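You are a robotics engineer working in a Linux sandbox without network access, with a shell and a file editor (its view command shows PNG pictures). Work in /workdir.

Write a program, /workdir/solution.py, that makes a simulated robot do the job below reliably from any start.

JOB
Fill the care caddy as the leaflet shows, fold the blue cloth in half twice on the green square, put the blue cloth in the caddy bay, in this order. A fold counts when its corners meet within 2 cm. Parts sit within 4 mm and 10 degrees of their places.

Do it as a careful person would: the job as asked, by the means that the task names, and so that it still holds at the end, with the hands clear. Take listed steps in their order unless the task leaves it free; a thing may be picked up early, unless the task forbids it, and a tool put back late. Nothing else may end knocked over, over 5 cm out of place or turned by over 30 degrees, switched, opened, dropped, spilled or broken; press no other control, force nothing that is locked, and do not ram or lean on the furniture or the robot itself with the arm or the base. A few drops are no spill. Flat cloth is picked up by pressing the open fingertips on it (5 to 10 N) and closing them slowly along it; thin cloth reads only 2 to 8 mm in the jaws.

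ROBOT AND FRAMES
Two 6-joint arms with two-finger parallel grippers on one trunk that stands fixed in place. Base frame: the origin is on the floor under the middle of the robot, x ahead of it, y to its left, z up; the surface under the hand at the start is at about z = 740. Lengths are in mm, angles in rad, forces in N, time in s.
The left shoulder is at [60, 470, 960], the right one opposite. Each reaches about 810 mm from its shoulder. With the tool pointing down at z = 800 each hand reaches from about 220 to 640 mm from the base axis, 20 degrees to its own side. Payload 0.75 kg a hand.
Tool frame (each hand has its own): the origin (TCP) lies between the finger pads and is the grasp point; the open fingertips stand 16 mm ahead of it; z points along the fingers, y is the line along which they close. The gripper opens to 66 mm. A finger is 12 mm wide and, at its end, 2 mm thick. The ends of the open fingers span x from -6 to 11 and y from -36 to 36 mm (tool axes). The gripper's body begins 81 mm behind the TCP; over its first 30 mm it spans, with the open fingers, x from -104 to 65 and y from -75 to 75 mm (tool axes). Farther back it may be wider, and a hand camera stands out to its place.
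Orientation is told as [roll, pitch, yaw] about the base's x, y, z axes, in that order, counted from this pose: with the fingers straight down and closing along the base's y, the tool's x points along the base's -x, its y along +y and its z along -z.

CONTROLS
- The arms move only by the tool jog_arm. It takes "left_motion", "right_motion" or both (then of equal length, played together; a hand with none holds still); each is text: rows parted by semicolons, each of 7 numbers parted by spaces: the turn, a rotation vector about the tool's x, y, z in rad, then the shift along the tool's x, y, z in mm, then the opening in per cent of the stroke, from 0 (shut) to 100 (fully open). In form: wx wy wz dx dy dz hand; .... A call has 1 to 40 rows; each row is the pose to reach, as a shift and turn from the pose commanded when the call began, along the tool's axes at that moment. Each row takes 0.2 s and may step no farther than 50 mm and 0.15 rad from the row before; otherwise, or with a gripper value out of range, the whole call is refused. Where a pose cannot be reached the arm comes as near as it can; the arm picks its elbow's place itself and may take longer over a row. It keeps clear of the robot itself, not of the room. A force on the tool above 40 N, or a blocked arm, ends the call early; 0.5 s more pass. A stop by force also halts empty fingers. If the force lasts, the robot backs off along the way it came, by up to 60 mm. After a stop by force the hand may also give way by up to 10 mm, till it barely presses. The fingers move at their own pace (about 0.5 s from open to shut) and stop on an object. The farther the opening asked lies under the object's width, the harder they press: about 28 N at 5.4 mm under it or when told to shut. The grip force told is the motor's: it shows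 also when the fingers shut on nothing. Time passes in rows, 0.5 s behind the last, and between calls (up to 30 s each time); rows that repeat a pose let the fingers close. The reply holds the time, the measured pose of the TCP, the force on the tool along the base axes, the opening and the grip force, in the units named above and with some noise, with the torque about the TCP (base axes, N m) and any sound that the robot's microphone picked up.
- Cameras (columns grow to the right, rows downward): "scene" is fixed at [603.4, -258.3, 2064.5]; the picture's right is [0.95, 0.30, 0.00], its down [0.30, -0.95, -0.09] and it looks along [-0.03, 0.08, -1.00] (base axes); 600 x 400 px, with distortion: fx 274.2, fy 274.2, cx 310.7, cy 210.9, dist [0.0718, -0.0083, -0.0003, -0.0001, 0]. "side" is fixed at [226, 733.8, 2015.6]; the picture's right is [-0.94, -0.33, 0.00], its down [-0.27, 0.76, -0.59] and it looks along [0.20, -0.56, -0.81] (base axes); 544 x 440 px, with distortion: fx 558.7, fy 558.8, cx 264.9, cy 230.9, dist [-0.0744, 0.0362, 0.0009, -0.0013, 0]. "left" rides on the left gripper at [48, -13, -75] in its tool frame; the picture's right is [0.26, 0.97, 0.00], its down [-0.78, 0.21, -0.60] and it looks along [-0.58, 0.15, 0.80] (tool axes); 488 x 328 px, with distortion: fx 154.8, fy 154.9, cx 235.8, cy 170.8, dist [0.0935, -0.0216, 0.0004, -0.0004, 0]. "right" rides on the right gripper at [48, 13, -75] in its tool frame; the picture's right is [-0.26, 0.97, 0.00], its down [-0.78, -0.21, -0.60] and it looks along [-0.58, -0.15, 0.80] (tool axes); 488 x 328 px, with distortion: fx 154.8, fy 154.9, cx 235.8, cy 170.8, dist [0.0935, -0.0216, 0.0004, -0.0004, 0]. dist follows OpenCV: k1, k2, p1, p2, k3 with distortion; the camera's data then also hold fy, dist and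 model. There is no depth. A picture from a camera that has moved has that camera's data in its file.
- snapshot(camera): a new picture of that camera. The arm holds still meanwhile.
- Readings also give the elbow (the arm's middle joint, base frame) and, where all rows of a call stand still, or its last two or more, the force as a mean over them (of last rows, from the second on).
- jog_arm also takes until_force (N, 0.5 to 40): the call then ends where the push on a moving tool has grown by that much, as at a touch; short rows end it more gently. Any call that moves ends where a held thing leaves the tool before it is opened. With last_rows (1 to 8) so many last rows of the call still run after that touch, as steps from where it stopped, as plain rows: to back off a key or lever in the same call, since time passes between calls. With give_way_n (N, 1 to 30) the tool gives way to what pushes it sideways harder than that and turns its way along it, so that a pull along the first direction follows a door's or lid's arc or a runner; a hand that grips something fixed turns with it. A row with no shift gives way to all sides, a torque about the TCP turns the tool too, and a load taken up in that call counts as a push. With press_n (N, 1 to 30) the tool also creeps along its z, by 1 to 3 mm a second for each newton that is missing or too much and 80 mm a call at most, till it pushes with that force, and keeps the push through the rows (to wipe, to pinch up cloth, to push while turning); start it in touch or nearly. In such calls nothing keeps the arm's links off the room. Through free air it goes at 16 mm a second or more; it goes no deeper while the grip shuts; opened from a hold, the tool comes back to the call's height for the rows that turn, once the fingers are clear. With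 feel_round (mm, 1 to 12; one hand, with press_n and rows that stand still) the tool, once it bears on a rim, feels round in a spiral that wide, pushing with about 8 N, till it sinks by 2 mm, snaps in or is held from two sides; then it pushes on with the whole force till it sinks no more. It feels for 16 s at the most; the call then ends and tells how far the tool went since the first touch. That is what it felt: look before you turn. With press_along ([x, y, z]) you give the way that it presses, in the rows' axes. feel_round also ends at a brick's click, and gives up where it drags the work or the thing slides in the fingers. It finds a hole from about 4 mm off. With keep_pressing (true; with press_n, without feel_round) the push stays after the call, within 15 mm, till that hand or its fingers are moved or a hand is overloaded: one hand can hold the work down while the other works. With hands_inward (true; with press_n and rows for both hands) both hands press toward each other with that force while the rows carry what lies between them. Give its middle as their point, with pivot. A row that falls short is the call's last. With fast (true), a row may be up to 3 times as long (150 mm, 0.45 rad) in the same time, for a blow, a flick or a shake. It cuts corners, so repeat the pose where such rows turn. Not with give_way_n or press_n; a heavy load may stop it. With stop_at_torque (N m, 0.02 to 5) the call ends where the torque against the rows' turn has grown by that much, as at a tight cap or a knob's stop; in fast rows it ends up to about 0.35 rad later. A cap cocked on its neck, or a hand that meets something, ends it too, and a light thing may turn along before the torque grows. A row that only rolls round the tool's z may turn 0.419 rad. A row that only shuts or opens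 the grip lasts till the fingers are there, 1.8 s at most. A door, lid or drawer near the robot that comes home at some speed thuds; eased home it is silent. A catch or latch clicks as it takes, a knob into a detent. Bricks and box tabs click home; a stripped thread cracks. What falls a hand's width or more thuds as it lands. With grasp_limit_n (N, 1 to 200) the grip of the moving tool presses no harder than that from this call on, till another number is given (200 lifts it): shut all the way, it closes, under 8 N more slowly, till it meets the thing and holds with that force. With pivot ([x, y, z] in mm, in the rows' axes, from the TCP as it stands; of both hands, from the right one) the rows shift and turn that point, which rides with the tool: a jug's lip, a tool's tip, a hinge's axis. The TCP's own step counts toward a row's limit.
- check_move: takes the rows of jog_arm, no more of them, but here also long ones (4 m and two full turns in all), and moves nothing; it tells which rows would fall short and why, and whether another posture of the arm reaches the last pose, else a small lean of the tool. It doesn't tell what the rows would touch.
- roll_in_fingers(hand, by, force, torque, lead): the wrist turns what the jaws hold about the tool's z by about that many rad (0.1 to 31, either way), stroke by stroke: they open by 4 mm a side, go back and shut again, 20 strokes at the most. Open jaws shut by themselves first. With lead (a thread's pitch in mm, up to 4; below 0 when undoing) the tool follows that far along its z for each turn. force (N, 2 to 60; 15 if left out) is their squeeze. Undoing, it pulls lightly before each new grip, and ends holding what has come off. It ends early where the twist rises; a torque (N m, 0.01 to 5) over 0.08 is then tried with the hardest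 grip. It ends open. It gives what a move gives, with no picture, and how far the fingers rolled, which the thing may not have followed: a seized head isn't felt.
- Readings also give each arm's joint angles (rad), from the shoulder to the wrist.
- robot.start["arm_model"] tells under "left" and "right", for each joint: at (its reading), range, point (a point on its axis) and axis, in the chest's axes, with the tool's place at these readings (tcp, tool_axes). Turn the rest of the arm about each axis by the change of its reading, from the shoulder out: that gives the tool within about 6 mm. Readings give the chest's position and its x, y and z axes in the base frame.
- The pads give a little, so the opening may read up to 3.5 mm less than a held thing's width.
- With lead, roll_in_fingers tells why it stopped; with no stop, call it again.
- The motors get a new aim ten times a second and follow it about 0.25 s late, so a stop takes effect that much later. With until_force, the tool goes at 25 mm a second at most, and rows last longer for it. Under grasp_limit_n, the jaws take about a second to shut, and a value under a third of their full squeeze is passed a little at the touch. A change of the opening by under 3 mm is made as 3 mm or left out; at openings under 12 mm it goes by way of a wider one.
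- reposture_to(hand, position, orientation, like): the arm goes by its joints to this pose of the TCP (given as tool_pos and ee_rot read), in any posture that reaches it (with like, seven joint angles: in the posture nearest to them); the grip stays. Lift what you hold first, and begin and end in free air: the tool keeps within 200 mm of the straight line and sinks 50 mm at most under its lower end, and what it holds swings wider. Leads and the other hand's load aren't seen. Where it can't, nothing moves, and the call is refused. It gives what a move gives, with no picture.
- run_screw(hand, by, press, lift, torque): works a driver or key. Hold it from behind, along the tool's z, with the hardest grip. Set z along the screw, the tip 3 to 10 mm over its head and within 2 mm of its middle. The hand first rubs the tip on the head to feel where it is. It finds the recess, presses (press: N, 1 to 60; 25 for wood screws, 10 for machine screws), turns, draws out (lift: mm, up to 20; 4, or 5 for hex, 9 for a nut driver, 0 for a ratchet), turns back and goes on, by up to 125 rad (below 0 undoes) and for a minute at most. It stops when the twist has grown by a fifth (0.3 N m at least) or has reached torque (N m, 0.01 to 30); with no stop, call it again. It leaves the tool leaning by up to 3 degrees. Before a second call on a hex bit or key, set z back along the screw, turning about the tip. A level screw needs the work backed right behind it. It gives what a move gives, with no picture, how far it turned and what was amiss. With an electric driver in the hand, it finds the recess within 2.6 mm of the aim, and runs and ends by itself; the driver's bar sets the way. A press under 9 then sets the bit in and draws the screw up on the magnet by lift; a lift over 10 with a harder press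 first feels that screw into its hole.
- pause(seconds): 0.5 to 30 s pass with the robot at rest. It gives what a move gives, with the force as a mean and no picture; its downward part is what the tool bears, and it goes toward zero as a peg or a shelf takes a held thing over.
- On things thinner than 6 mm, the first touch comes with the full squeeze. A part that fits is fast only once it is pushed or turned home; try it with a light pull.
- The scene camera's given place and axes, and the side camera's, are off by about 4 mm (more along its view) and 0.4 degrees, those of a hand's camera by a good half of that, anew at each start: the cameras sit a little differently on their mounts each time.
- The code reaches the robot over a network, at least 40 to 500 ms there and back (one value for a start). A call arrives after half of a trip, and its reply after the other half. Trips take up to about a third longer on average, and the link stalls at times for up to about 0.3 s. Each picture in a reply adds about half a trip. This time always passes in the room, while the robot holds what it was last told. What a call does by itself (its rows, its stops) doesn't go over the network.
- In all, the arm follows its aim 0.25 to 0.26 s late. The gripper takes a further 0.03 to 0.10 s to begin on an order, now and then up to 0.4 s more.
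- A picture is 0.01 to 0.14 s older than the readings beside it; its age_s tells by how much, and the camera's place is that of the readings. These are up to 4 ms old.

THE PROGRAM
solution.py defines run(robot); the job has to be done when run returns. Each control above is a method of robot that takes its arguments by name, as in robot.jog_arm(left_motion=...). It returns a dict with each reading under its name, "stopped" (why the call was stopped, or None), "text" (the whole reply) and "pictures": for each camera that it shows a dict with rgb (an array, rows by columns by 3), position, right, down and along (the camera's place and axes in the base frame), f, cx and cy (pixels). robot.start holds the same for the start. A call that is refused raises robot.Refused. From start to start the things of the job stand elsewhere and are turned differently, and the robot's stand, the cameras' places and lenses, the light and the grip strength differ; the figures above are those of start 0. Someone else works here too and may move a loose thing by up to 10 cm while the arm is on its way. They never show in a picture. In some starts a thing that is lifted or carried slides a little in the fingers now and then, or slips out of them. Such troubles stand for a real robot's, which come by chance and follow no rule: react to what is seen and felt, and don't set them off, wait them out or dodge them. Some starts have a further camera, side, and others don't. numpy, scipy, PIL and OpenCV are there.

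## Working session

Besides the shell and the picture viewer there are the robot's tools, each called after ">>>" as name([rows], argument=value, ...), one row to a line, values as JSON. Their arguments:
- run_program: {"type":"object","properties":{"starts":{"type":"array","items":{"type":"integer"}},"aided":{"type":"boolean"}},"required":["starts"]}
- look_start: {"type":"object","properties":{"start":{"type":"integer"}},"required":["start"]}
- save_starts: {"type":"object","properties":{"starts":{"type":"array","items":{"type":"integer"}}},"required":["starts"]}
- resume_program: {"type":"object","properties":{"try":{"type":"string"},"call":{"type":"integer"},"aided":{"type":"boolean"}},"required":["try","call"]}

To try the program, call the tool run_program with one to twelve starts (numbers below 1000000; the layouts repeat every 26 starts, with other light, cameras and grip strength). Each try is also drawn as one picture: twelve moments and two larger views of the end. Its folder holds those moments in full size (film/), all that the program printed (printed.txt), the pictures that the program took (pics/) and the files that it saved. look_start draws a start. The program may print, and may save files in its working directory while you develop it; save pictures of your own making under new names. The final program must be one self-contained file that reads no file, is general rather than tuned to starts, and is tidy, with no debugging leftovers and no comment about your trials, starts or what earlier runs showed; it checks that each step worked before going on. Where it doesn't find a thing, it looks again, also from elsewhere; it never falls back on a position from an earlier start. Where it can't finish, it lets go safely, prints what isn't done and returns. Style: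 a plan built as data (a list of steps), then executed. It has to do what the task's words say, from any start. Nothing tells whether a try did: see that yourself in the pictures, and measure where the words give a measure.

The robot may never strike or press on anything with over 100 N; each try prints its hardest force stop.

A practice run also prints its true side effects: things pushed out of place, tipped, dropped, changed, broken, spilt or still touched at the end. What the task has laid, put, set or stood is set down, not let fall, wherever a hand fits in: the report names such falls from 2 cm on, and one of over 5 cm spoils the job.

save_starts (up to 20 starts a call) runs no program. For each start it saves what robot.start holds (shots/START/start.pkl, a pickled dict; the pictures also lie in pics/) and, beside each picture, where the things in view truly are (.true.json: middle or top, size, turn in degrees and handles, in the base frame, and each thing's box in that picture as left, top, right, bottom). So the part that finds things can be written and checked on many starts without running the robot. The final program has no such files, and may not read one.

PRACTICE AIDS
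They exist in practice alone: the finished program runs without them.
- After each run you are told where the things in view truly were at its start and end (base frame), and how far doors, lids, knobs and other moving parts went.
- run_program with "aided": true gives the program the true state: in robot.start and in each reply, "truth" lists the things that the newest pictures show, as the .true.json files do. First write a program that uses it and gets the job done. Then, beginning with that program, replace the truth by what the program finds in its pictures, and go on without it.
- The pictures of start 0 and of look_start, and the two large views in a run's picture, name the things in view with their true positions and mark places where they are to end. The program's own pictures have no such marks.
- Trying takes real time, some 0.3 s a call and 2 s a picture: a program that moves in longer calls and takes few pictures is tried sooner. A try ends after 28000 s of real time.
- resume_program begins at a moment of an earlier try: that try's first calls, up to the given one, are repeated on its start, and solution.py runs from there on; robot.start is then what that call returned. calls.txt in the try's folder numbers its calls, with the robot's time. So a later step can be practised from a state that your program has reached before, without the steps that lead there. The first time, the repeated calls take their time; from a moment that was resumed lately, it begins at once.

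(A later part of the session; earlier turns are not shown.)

View /tmp/a.png

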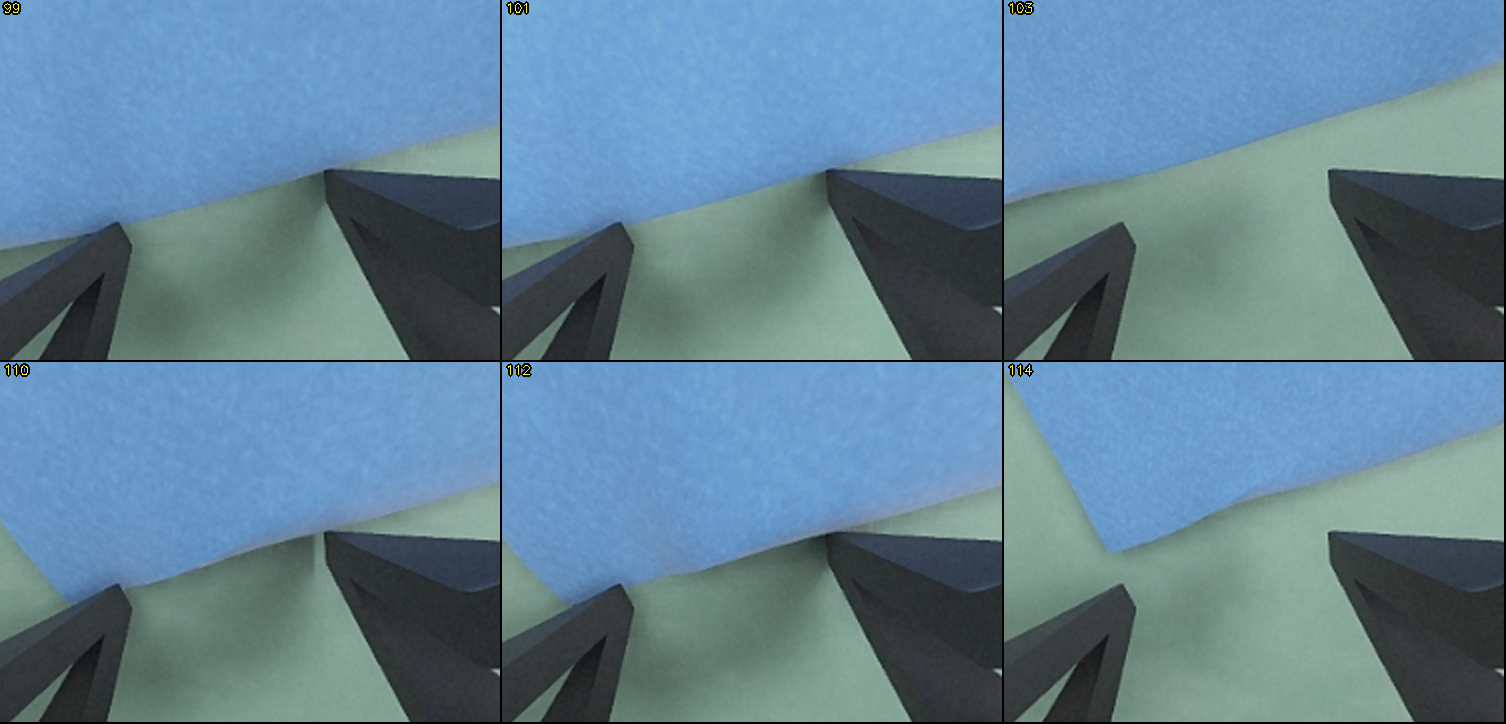

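```bash
cd /workdir; wc -l src/*; cat src/75_cloth_moves.py src/80_folding.py src/90_plan.py
```

```text
    25 src/00_head.py
    97 src/10_geometry.py
   231 src/20_arm.py
    70 src/25_gripper.py
   195 src/30_picture.py
   262 src/40_calibration.py
   191 src/50_parts.py
   123 src/55_bench.py
   139 src/60_handling.py
   204 src/65_filling.py
   206 src/70_cloth_sight.py
   148 src/75_cloth_moves.py
   260 src/80_folding.py
    83 src/90_plan.py
  2234 total
# ---------------------------------------------------------------- taking hold of the cloth
# A stance is x, y, z of the fingertips, the bearing of the line on which they close, and by how much
# the tool's back leans towards that bearing (degrees).

TIP = np.array([2.0, 0.0, FINGERTIP])
PINCH_FORCE, SLIDE_FORCE = 7, 5
ONE_LAYER, TWO_LAYERS = 0.8, 2.15                  # the least openings that pinched cloth shows


def stance_pose(stance, flipped):
    x, y, z, closing, lean = stance
    axes = turn(level(closing + 90) * np.radians(lean)) @ tool_pose((0, 0, 0), closing + 90, 0, 180 * flipped)[:3, :3]
    return pose([x, y, z] - axes @ TIP, axes)


def way_through(stances, flipped):
    """The tool's poses, from 0 to 1, on straight lines from stance to stance."""
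    stances = np.array(stances)
    marks = np.cumsum([0] + [max(norm(step[:3]), 1.5 * norm(step[3:]), 1) for step in np.diff(stances, axis=0)])
    return lambda share: stance_pose([np.interp(share * marks[-1], marks, column) for column in stances.T], flipped)


def better_flip(arm, stances):
    """Which way round the hand goes through these stances with more room in its joints."""
    def room(flipped):
        tools = list(map(way_through(stances, flipped), np.linspace(0, 1, 41)))
        joints = np.array([arm.joints_for(tool) for tool in tools])
        return min(*map(arm.slack, tools), 30) - np.abs(joints[:, 5]).max() - 1000 * (np.abs(np.diff(joints, axis=0)).max() > 1.2)
    return max((False, True), key=room)


def downward(tool):
    return list(-tool[2, :3].round(4))


def hover(bench, arm, tool, opening, height=50.0):
    """Bring the hand over a pose, high enough on its way to clear the cloth."""
    bench.use(arm)
    arm.opening = opening
    travel(arm, shifted(tool, height * UP), bench.blocks() + [Block(bench.square, (SQUARE_HALF, SQUARE_HALF, 36))])


def bear_down(arm, tool, force, **options):
    """From just above, set the open fingertips on the cloth and press."""
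    arm.line(tool, 90)
    arm.settle(tool, TIP, (2.5, 0.45), 3)
    arm.set_opening(arm.opening, max(8, round((apply(tool, TIP)[2] - TABLE) / 2)), press_n=force, **options)


def sweep_shut(arm, inward, opening):
    """Close the pressed fingers while the inner one stays where it is; tells the opening that is left."""
    shares = np.arange(1, 11) / 10
    for _ in range(3):
        path = [arm.backward(shifted(arm.command, inward * 0.575 * opening * min(share + 0.1, 1))) for share in shares]
        if arm.jog(path, opening * (1 - shares), press_n=PINCH_FORCE):
            break
        arm.opening = opening = arm.width
        arm.set_opening(opening, 4, press_n=PINCH_FORCE)
    return arm.width


def release(arm):
    arm.set_opening(30)
    arm.line(shifted(arm.tool, -60 * arm.tool[:3, 2]), 80)


@dataclass
class Stroke:
    """How a corner is pinched and carried; its stances are told in the frame of the place that it goes to."""
    closing: float                # the direction from the outer finger to the inner one
    fingers: tuple                # how far inside the corner they are set down
    tilt: float                   # lowers the outer finger, so that it meets the table
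    stances: list
    looks: tuple = ()             # the stances at which that place is sighted anew
    speed: float = 110.0
    aside: float = 0.0            # how far beside the corner's diagonal it is pinched, so that it always curls the same way
    thickness: float = ONE_LAYER  # the least opening that shows a catch

    def placed(self, corner, frame):
        """Its stances in the base frame, beginning with the one in which the corner is pinched."""
        inward = frame[:3, :3] @ level(self.closing)
        stances = [np.r_[on_table(corner + self.fingers[1] * inward, 3), bearing(inward), -self.tilt]]
        for *point, closing, lean in self.stances:
            closing = wound_near(bearing(frame[:3, :3] @ level(closing)), stances[-1][3])
            stances.append(np.r_[apply(frame, point), closing, lean])
        return stances

    def pinch_pose(self, corner, closing, flipped):
        middle = on_table(corner + np.mean(self.fingers) * level(closing), 8 + self.tilt)
        return stance_pose(np.r_[middle, closing, -self.tilt], flipped)


def carry_corner(bench, stroke, corner, frame, track=None, sight=None):
    """Pinch a corner and carry it through a stroke. False if the pinch caught nothing.

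    The inner finger pins the cloth while the outer one sweeps the corner up against it. sight(picture) tells the
    corner's place from close by, and track(picture) the frame of the place it goes to, which slides a little.
    """
    arm, stances = bench.right, stroke.placed(corner, frame)
    flipped, closing, opening = better_flip(arm, stances), stances[0][3], stroke.fingers[1] - stroke.fingers[0]
    beside = stroke.aside * frame[:3, :3] @ level(stroke.closing + 90)
    hover(bench, arm, stroke.pinch_pose(corner + beside, closing, flipped), opening)
    if sight:
        corner = sight(arm.look())
    if corner is None:
        return False
    bear_down(arm, stroke.pinch_pose(corner + beside, closing, flipped), PINCH_FORCE)
    caught = sweep_shut(arm, level(closing), opening) > stroke.thickness
    print("   pinch width", arm.width)
    leg, stops = [np.r_[apply(arm.tool, TIP), stances[0][3:]]], [0, *stroke.looks, len(stroke.stances)]
    for first, last in zip(stops, stops[1:]) if caught else ():
        if first:
            stances = stroke.placed(corner, track(arm.look()))
        leg = [leg[-1], *stances[min(first + 1, last):last + 1]]
        way = way_through(leg, flipped)
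        if first < last and not arm.free_move(lambda share: arm.joints_for(way(share)), stroke.speed):
            break
        if last == len(stroke.stances):
            arm.settle(way(1), TIP, (2, 3), 2)
    release(arm)
    return caught


def slide_poses(arm, start, end, twist, height, blocks):
    """The most upright poses in which two level fingertips press at start and, turned by twist, at end."""
    for lean, swing in itertools.product(range(0, 55, 3), (0, -20, 20, -40, 40, -65, 65, -90, 90)):
        heading = arm.heading_to((start + end) / 2) + swing
        tools = [tool_pose(on_table(point, height), heading + share * twist, lean) @ pose(-TIP)
                 for point, share in ((start, -0.5), (end, 0.5))]
        if all(arm.slack(shifted(tool, -10 * UP)) > 3 and clearance(apply(tool, hand_points(60)), blocks) > 8 for tool in tools):
            return lean, tools
    return None


def slide(bench, arm, first, last):
    """Press the open fingertips on the cloth at one pose and push it along to another."""
    hover(bench, arm, first, 60)
    bear_down(arm, first, SLIDE_FORCE, press_along=downward(first))
    arm.line(at_height(last, arm.tool[2, 3]), 60, press_n=SLIDE_FORCE, press_along=downward(last))
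    arm.lift(arm.tool[2, 3] + 50, 100)


def slide_upright(bench, start, end, closing, twist):
    stances = [np.r_[on_table(start, 9), closing, 0], np.r_[on_table(end, 9), closing + twist, 0]]
    flipped = better_flip(bench.right, stances)
    slide(bench, bench.right, *(stance_pose(stance, flipped) for stance in stances))


# ---------------------------------------------------------------- folding the cloth and stowing it

# The left far corner is drawn across the cloth, which turns the right one over too; then it is lifted
# again to let the flap fall smooth, and laid on the left near corner.
FIRST_FOLD = Stroke(135, (-10, 34), 2, [(137, 145, 50, 155, 0), (-10, 132, 58, 165, 0), (-4, 80, 108, 190, 0),
                                        (2, 20, 24, 220, 0), (112, 88, 152, 210, 0), (30, 50, 100, 217, 0),
                                        (12, 30, 45, 222, 8), (14, 20, 14, 225, 25)], (5, 6, 7, 8), 151, aside=7)
SECOND_FOLD = Stroke(135, (-16, 44), 4, [(210, 60, 90, 145, 0), (130, 110, 100, 165, 0), (50, 100, 80, 195, 0),
                                         (35, 50, 60, 215, 0), (22, 22, 22, 225, 15)], (4, 5))
AIMS = np.array([(5, 5), (2, 1)])  # where the upper corners should lie on the lower ones; the second fold draws them out a little
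CLOSE_ENOUGH = 17.5               # the gap up to which they are left as they are
MEETING = 20.0                    # the gap up to which a fold counts


def overview(bench, arm, *targets, height=TRAVEL + 75):
    return [picture for target in targets
            for picture in bench.view(arm, on_table(target), 5, height=height, sight=(0.2, 0, -1), gazes=(8,))]


def peek(bench, frame):
    """A close picture of a corner, taken from outside along its diagonal."""
    inward = unit(frame[:3, 0] + frame[:3, 1])
    for distance in (70, 55, 40, 25, 10):
        tool = tool_pose(on_table(frame[:3, 3] - distance * inward, 28 + FINGERTIP), bearing(inward), 0, 10)
        if clearance(apply(tool, HAND_POINTS), ROBOT_BLOCKS) > -10:
            break
    with contextlib.suppress(Trouble):
        hover(bench, bench.right, tool, STROKE, 0)
    return bench.right.look()


def folding_place(bench):
    """The place on the green square where the right arm reaches all corners of the open cloth."""
    x, y = bench.square[:2, 3]
    x = max(x - 142, 475)
    return on_table([x, min(y + 130, bench.right.shoulder[1] - 3 * (x - 475))])


def see_open_cloth(bench):
    """Find the open cloth, looking first where it was last; tells how well its least clear corner shows."""
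    def look_at(spot):
        return open_cloth(overview(bench, bench.right, *on_table(spot) + [(-60, 0, 0), (10, 0, 0)], height=TRAVEL + 150), grid)

    x, y = bench.square[:2, 3]
    grid = table_grid((x - 420, x + 340), (y - 340, y + 680), 4.0, TABLE)
    spots = [(x - 50, y + 350), folding_place(bench), (x, y - 120), (x + 90, y + 100)]
    for spot in [bench.cloth.middle, *spots] if bench.cloth else spots:
        cloth, share = look_at(spot)
        if cloth and norm(cloth.middle - on_table(spot)) > 50:
            cloth, share = look_at(cloth.middle)
        if cloth:
            bench.cloth = cloth
            NOTE(bench, "open %.2f" % share)
            return share
    raise Trouble("the open cloth is not to be seen")


def spread_on_square(bench, goal):
    """Slide the open cloth to this place on the green square."""
    for patience in (1, 1, 1, 1.3, 1.7, 2.5):
        see_open_cloth(bench)
        middle, yaw = bench.cloth.middle, bearing(np.sum(bench.cloth.upper - bench.cloth.lower, 0))
        way = goal - middle
        in_reach = norm((bench.cloth.upper[LEFT] - bench.right.shoulder)[:2]) < 592
        if np.all(np.abs([*way[:2], yaw]) < patience * np.array([12, 25, 6])) and in_reach:
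            return
        lead = yaw + 90 * round((bearing(way if norm(way) > 12 else level(-90)) - yaw) / 90)
        slide_upright(bench, middle + 100 * level(lead), goal + 100 * level(lead - yaw), lead + 90, -yaw)
        bench.cloth = Cloth(bench.cloth.lower + way, bench.cloth.upper + way)
    raise Trouble("the cloth does not slide to its place on the green square")


def carry_on(bench, stroke, side, sight=None):
    """Carry an upper corner onto its lower one, following that as it slides, but not where it is drawn along."""
    cloth, sightings = bench.cloth, []

    def track(picture):
        frame = cloth.frame(side)
        tip = outermost(picture, frame)
        if tip is not None:
            cloth.lower[1 - side] += 0.7 * frame[:3, 1] * ((tip - frame[:3, 3]) @ frame[:3, 1])
            cloth.lower[side] = tip
            sightings.append(tip)
            cloth.doubts = np.roll([3.0, 7.0], side)
        NOTE(bench, "track %d" % (tip is not None), side, frame)
        drawn = max((sightings[0] - sightings[-1]) @ frame[:3, 0] - 2, 0) if sightings else 0
        return cloth.frame(side) @ pose([min(1.2 * drawn, 18), -min(0.5 * drawn, 7), 0])

    cloth.doubts = (9.0, 9.0)
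    return carry_corner(bench, stroke, cloth.upper[side], cloth.frame(side), track, sight)


def see_strip(bench, handled=None):
    """Find the four corners of the cloth that is folded once."""
    cloth, choices = bench.cloth, {}
    middle = apply(cloth.frame(RIGHT), [CLOTH / 4, CLOTH / 2, 0])
    depths, centre = crease_of(cloth_points(overview(bench, bench.right, middle), middle, 220, 8), cloth.frame(RIGHT))
    for side in (LEFT, RIGHT):
        picture = peek(bench, cloth.frame(side))
        choices[side] = corner_choices(picture, cloth.frame(side), 12 if side == handled else 30)
    bench.cloth = folded_strip(cloth, (choices[LEFT], choices[RIGHT]), depths, centre)
    bench.cloth.tip = outermost(picture, bench.cloth.frame(RIGHT))
    NOTE(bench, "strip", depths)


def misfit(cloth, side):
    """How far an upper corner is from where it should lie, towards the crease and towards the other side."""
    return cloth.gap(side) - AIMS[side]


def correction(cloth, side):
    """The stroke that takes an upper corner beyond its place, as it springs back, and then onto it."""
    miss = misfit(cloth, side)
    end = AIMS[side] + 19 + np.clip(0.35 * miss, -7, 4 * (side == RIGHT))
    beyond = end - np.clip(0.7 * miss, 0, 12) * (miss[0] > 0)
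    height = 55 if miss[0] > 14 else 22
    stances = [(*(end + 0.7 * miss + 4), height, 45, 0), (*beyond, 0.5 * height + 7, 45, -12), (*end, 14, 45, -25)]
    return Stroke(45, (-10, 34), 2 if min(cloth.gap(side)) < -15 else 0.7, stances, (1, 2, 3) if miss[0] > 0 else ())


def even_up(bench):
    """Move the upper corners until they lie on the lower ones; tells whether they then meet."""
    for _ in range(4):
        keep_on_square(bench)
        left, right = map(bench.cloth.gap, (LEFT, RIGHT))
        misses = norm(left), norm(right) - 2.5 * (min(right) > 0)
        side = int(np.argmax(misses))
        if misses[side] < CLOSE_ENOUGH:
            break
        print("  R fix", "AB"[side], np.round(correction(bench.cloth, side).stances[1][:3]))
        carry_on(bench, correction(bench.cloth, side), side)
        bench.cloth.skew += 3.5 if side == LEFT else -4.5
        see_strip(bench, side)
    return max(norm(bench.cloth.gap(LEFT)), norm(bench.cloth.gap(RIGHT))) < MEETING


def keep_on_square(bench):
    """Slide the strip back if it has come too near to the square's near or left edge."""
    cloth = bench.cloth
    corners = np.vstack([cloth.lower, cloth.upper]) - bench.square[:3, 3]
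    over = np.array([-SQUARE_HALF - corners[:, 0].min(), corners[:, 1].max() - SQUARE_HALF, 0])
    if over[:2].max() > 0:
        start, shift = apply(cloth.frame(RIGHT), [80, CLOTH / 2, 0]), np.maximum(over + 25, 0) * [1, -1, 0]
        slide_upright(bench, start, start + shift, bearing(cloth.frame(RIGHT)[:3, 1]), 0)
        cloth.lower, cloth.doubts = cloth.lower + shift, (8.0, 8.0)
        print("  R slid", shift)
        see_strip(bench)


def fold_once(bench):
    """Fold the far half of the cloth onto the near half."""
    def far_corner(picture):
        guess = pose(bench.cloth.upper[LEFT], bench.cloth.frame(LEFT)[:3, :3] * [-1, 1, 1])
        seen, share = fit_corner(guess, [picture], 70, 4)
        print("   far corner %.2f" % share, (seen - guess)[:3, 3])
        return seen[:3, 3] if share > 0.4 else outermost(picture, guess)

    for _ in range(4):
        spread_on_square(bench, folding_place(bench))
        if carry_on(bench, FIRST_FOLD, LEFT, far_corner):
            break
    else:
        raise Trouble("the fingers do not catch the cloth's corner")
    see_strip(bench)
    CHECKPOINT(bench, "one")
    if not even_up(bench):
        print("the corners of the first fold do not meet")


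def see_stack(bench, around, diagonal):
    bench.stack = Stack.of(cloth_points(overview(bench, bench.right, around), around, 220, 8), diagonal)
    print("   stack", bench.stack.frame[:2, 3], "%.0f" % bearing(bench.stack.frame[:3, 0]), bench.stack.sides, "%.2f" % bench.stack.fullness)
    NOTE(bench, "stack")


def fold_again(bench):
    """Fold the left half of the strip onto the right half."""
    def track(picture):
        tip = None if cloth.tip is None else outermost(picture, pose(cloth.tip, place[:3, :3]))
        if tip is not None:
            place[:2, 3] += (tip - cloth.tip)[:2]
            cloth.tip = tip
        NOTE(bench, "place %d" % (tip is not None), place)
        return place

    for thickness in (TWO_LAYERS, TWO_LAYERS, TWO_LAYERS, ONE_LAYER):
        cloth = bench.cloth
        ends = (cloth.lower + cloth.upper) / 2
        along = flat(ends[LEFT] - ends[RIGHT])
        place = pose(on_table(ends[RIGHT]), np.c_[along, np.cross(along, UP), UP])
        inward = place[:3, :3] @ level(SECOND_FOLD.closing)
        outset = max(abs((cloth.upper - cloth.lower)[LEFT] @ inward) / 2 - 4, 0)
        place = place @ pose(-outset * level(45))
        if carry_corner(bench, replace(SECOND_FOLD, thickness=thickness), ends[LEFT] - outset * inward, place, track):
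            break
        see_strip(bench)
    see_stack(bench, apply(place, [70, 70, 0]), bearing(along) - 45)
    if not bench.stack.tidy:
        print("the second fold did not come out square")


def bay_frame(bench):
    """The middle of the bay, at the table's height; its x is the diagonal along which the cloth comes in."""
    return flat_pose(*apply(bench.caddy, BAY_CENTRE)[:2], np.radians(bearing(bench.caddy[:3, 0]) + 45))


def drag_stroke(bench):
    """The stroke that draws the stack by its folded corner over the bay's wall, as far in as the arm reaches."""
    arm, stack, bay = bench.right, bench.stack, bay_frame(bench)
    back = bearing(bay[:3, 0]) + 180

    def lean_for(point):
        leans = range(12, 41, 2)
        return next((lean for lean in leans if arm.slack(stance_pose([*apply(bay, point), back, lean], False)) > 3), None)

    end = next(reach for reach in range(55, -200, -5) if lean_for((reach, 0, 20)))
    start, closing = apply(inverse(bay), stack.folded_corner), bearing(-stack.frame[:3, 0]) - back + 180
    points = [(-250, -46, 45), (-190, -21, 53), (min(end - 45, -40), 0, 53), (end - 20, 0, 41), (end, 0, 20)]
    leans = np.maximum.accumulate([lean_for(point) or 40 for point in points])
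    lifted = (*(start + 20 * level(closing) + 45 * UP), closing, 0)
    return Stroke(closing, (-15, 47), 6, [lifted] + [(*point, 180, lean) for point, lean in zip(points, leans)], speed=90)


def stow(bench):
    """Draw the folded cloth into the bay and slide it on until none of it shows beyond the rim."""
    arm, bay = bench.right, bay_frame(bench)
    middle, diagonal = bay[:3, 3], bearing(bay[:3, 0])
    for _ in range(3):
        if carry_corner(bench, drag_stroke(bench), bench.stack.folded_corner, bay):
            break
        see_stack(bench, bench.stack.frame[:3, 3], bearing(bench.stack.frame[:3, 0]))
    CHECKPOINT(bench, "dragged")
    for _ in range(6):
        pictures = overview(bench, arm, middle, apply(bay, [-90, 0, 0]))
        stack = Stack.of(cloth_points(pictures, middle, 260, 14), diagonal)
        way, twist = middle - stack.frame[:3, 3], diagonal - bearing(stack.frame[:3, 0])
        outline = apply(inverse(bench.caddy), cloth_points(pictures, middle, 260, DECK - TABLE)) - BAY_CENTRE
        print("   stack", way, "%.0f" % twist, stack.sides, np.sort(np.abs(outline[:, :2]).max(1))[[-1, -5, -20]])
        NOTE(bench, "stack")
        if np.sum(np.abs(outline[:, :2]).max(1) > BAY_HALF + 2) < 5 and norm(way) < 22:
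            return
        lead = min(10 + norm(way) / 2, 40)
        ways = {arm: slide_poses(arm, apply(stack.frame, [lead, 0, 0]), apply(bay, [lead, 0, 0]), twist, 30, bench.blocks())
                for arm in bench.arms}
        if not any(ways.values()):
            break
        arm = min(filter(ways.get, ways), key=lambda option: ways[option][0] + 15 * (option is not arm))
        print("   shove", arm.name, ways[arm][0], way, twist)
        slide(bench, arm, *ways[arm][1])
    raise Trouble("the cloth does not lie within the bay")


def NOTE(*args):
    pass


def CHECKPOINT(*args):
    pass


# ---------------------------------------------------------------- the plan

def uncover(bench, goal):
    """Slide the cloth off what it may hide, once nothing stands on it or in its way."""
    for _ in range(8):
        see_open_cloth(bench)
        cloth = bench.cloth
        room = [Block(flat_pose(*(cloth.middle + share * (goal - cloth.middle))[:2],
                                (1 - share) * np.radians(bearing(cloth.frame(LEFT)[:3, 0]))), (CLOTH / 2, CLOTH / 2, 200))
                for share in np.linspace(0, 1, 5)]
        hindrances = [part for part in bench.loose() if part.pose is not None and clearance(part.middle(), room) < part.radius + 12]
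        if not hindrances:
            return spread_on_square(bench, goal)
        move = next(filter(None, (move_aside(bench, part, room) for part in hindrances)), None)
        if move is None:
            break
        try:
            make_move(bench, move)
        except Trouble as trouble:
            print(f"looking again, since {trouble}")
            bench.survey(move.part)
    raise Trouble("the cloth cannot be cleared")


def bring_home(bench, name):
    """Bring one part to its place in the caddy."""
    part, retreats = bench.parts[name], [0, 120, 240]
    for _ in range(12):
        try:
            if part.pose is None:
                bench.survey(part)
                REPORT(bench)
            if part.pose is None and retreats and not part.mishaps:
                uncover(bench, folding_place(bench) - retreats.pop(0) * level(90))
                continue
            if part.pose is None:
                raise Trouble(f"the {name} is not to be seen")
            move = next_move(bench, part)
            print("  move", move.part.name, move.arm.name, "cost %.0f" % move.cost, move.goal[:3, 3], "tilt %.0f" % np.degrees(np.arccos(min(1, -move.place[2, 2]))))
            make_move(bench, move)
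            if part.home:
                return
        except Trouble as trouble:
            print(f"looking again, since {trouble}")
            part.pose = None
    raise Trouble(f"the {name} could not be brought to its place")


PLAN = [
    ("find the caddy and the green square", Bench.calibrate, ()),
    ("put the grease tub in its pocket", bring_home, ("tub",)),
    ("press the lid on the tub", bring_home, ("lid",)),
    ("put the oil bottle in its pocket", bring_home, ("bottle",)),
    ("press the cap on the bottle", bring_home, ("cap",)),
    ("put the red brush in the red ring", bring_home, ("red",)),
    ("put the yellow brush in the yellow ring", bring_home, ("yellow",)),
    ("put the purple brush in the purple ring", bring_home, ("purple",)),
    ("fold the cloth in half on the green square", fold_once, ()),
    ("fold the cloth in half again", fold_again, ()),
    ("put the cloth in the bay", stow, ()),
]


def withdraw(bench):
    """Open the hands and take them clear."""
    for arm in bench.arms:
        if arm.opening < 30:
            arm.set_opening(STROKE, 2)
        if arm is bench.busy:
            park(arm)


def run(robot):
    bench = Bench(robot)
    for index, (words, step, arguments) in enumerate(PLAN):
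        try:
            step(bench, *arguments)
        except (Trouble, robot.Refused) as trouble:
            print(f"Stopped, since {trouble}. Not done:", "; ".join(words for words, _, _ in PLAN[index:]))
            break
        print("done:", words)
        CHECKPOINT(bench, words)
    withdraw(bench)
```

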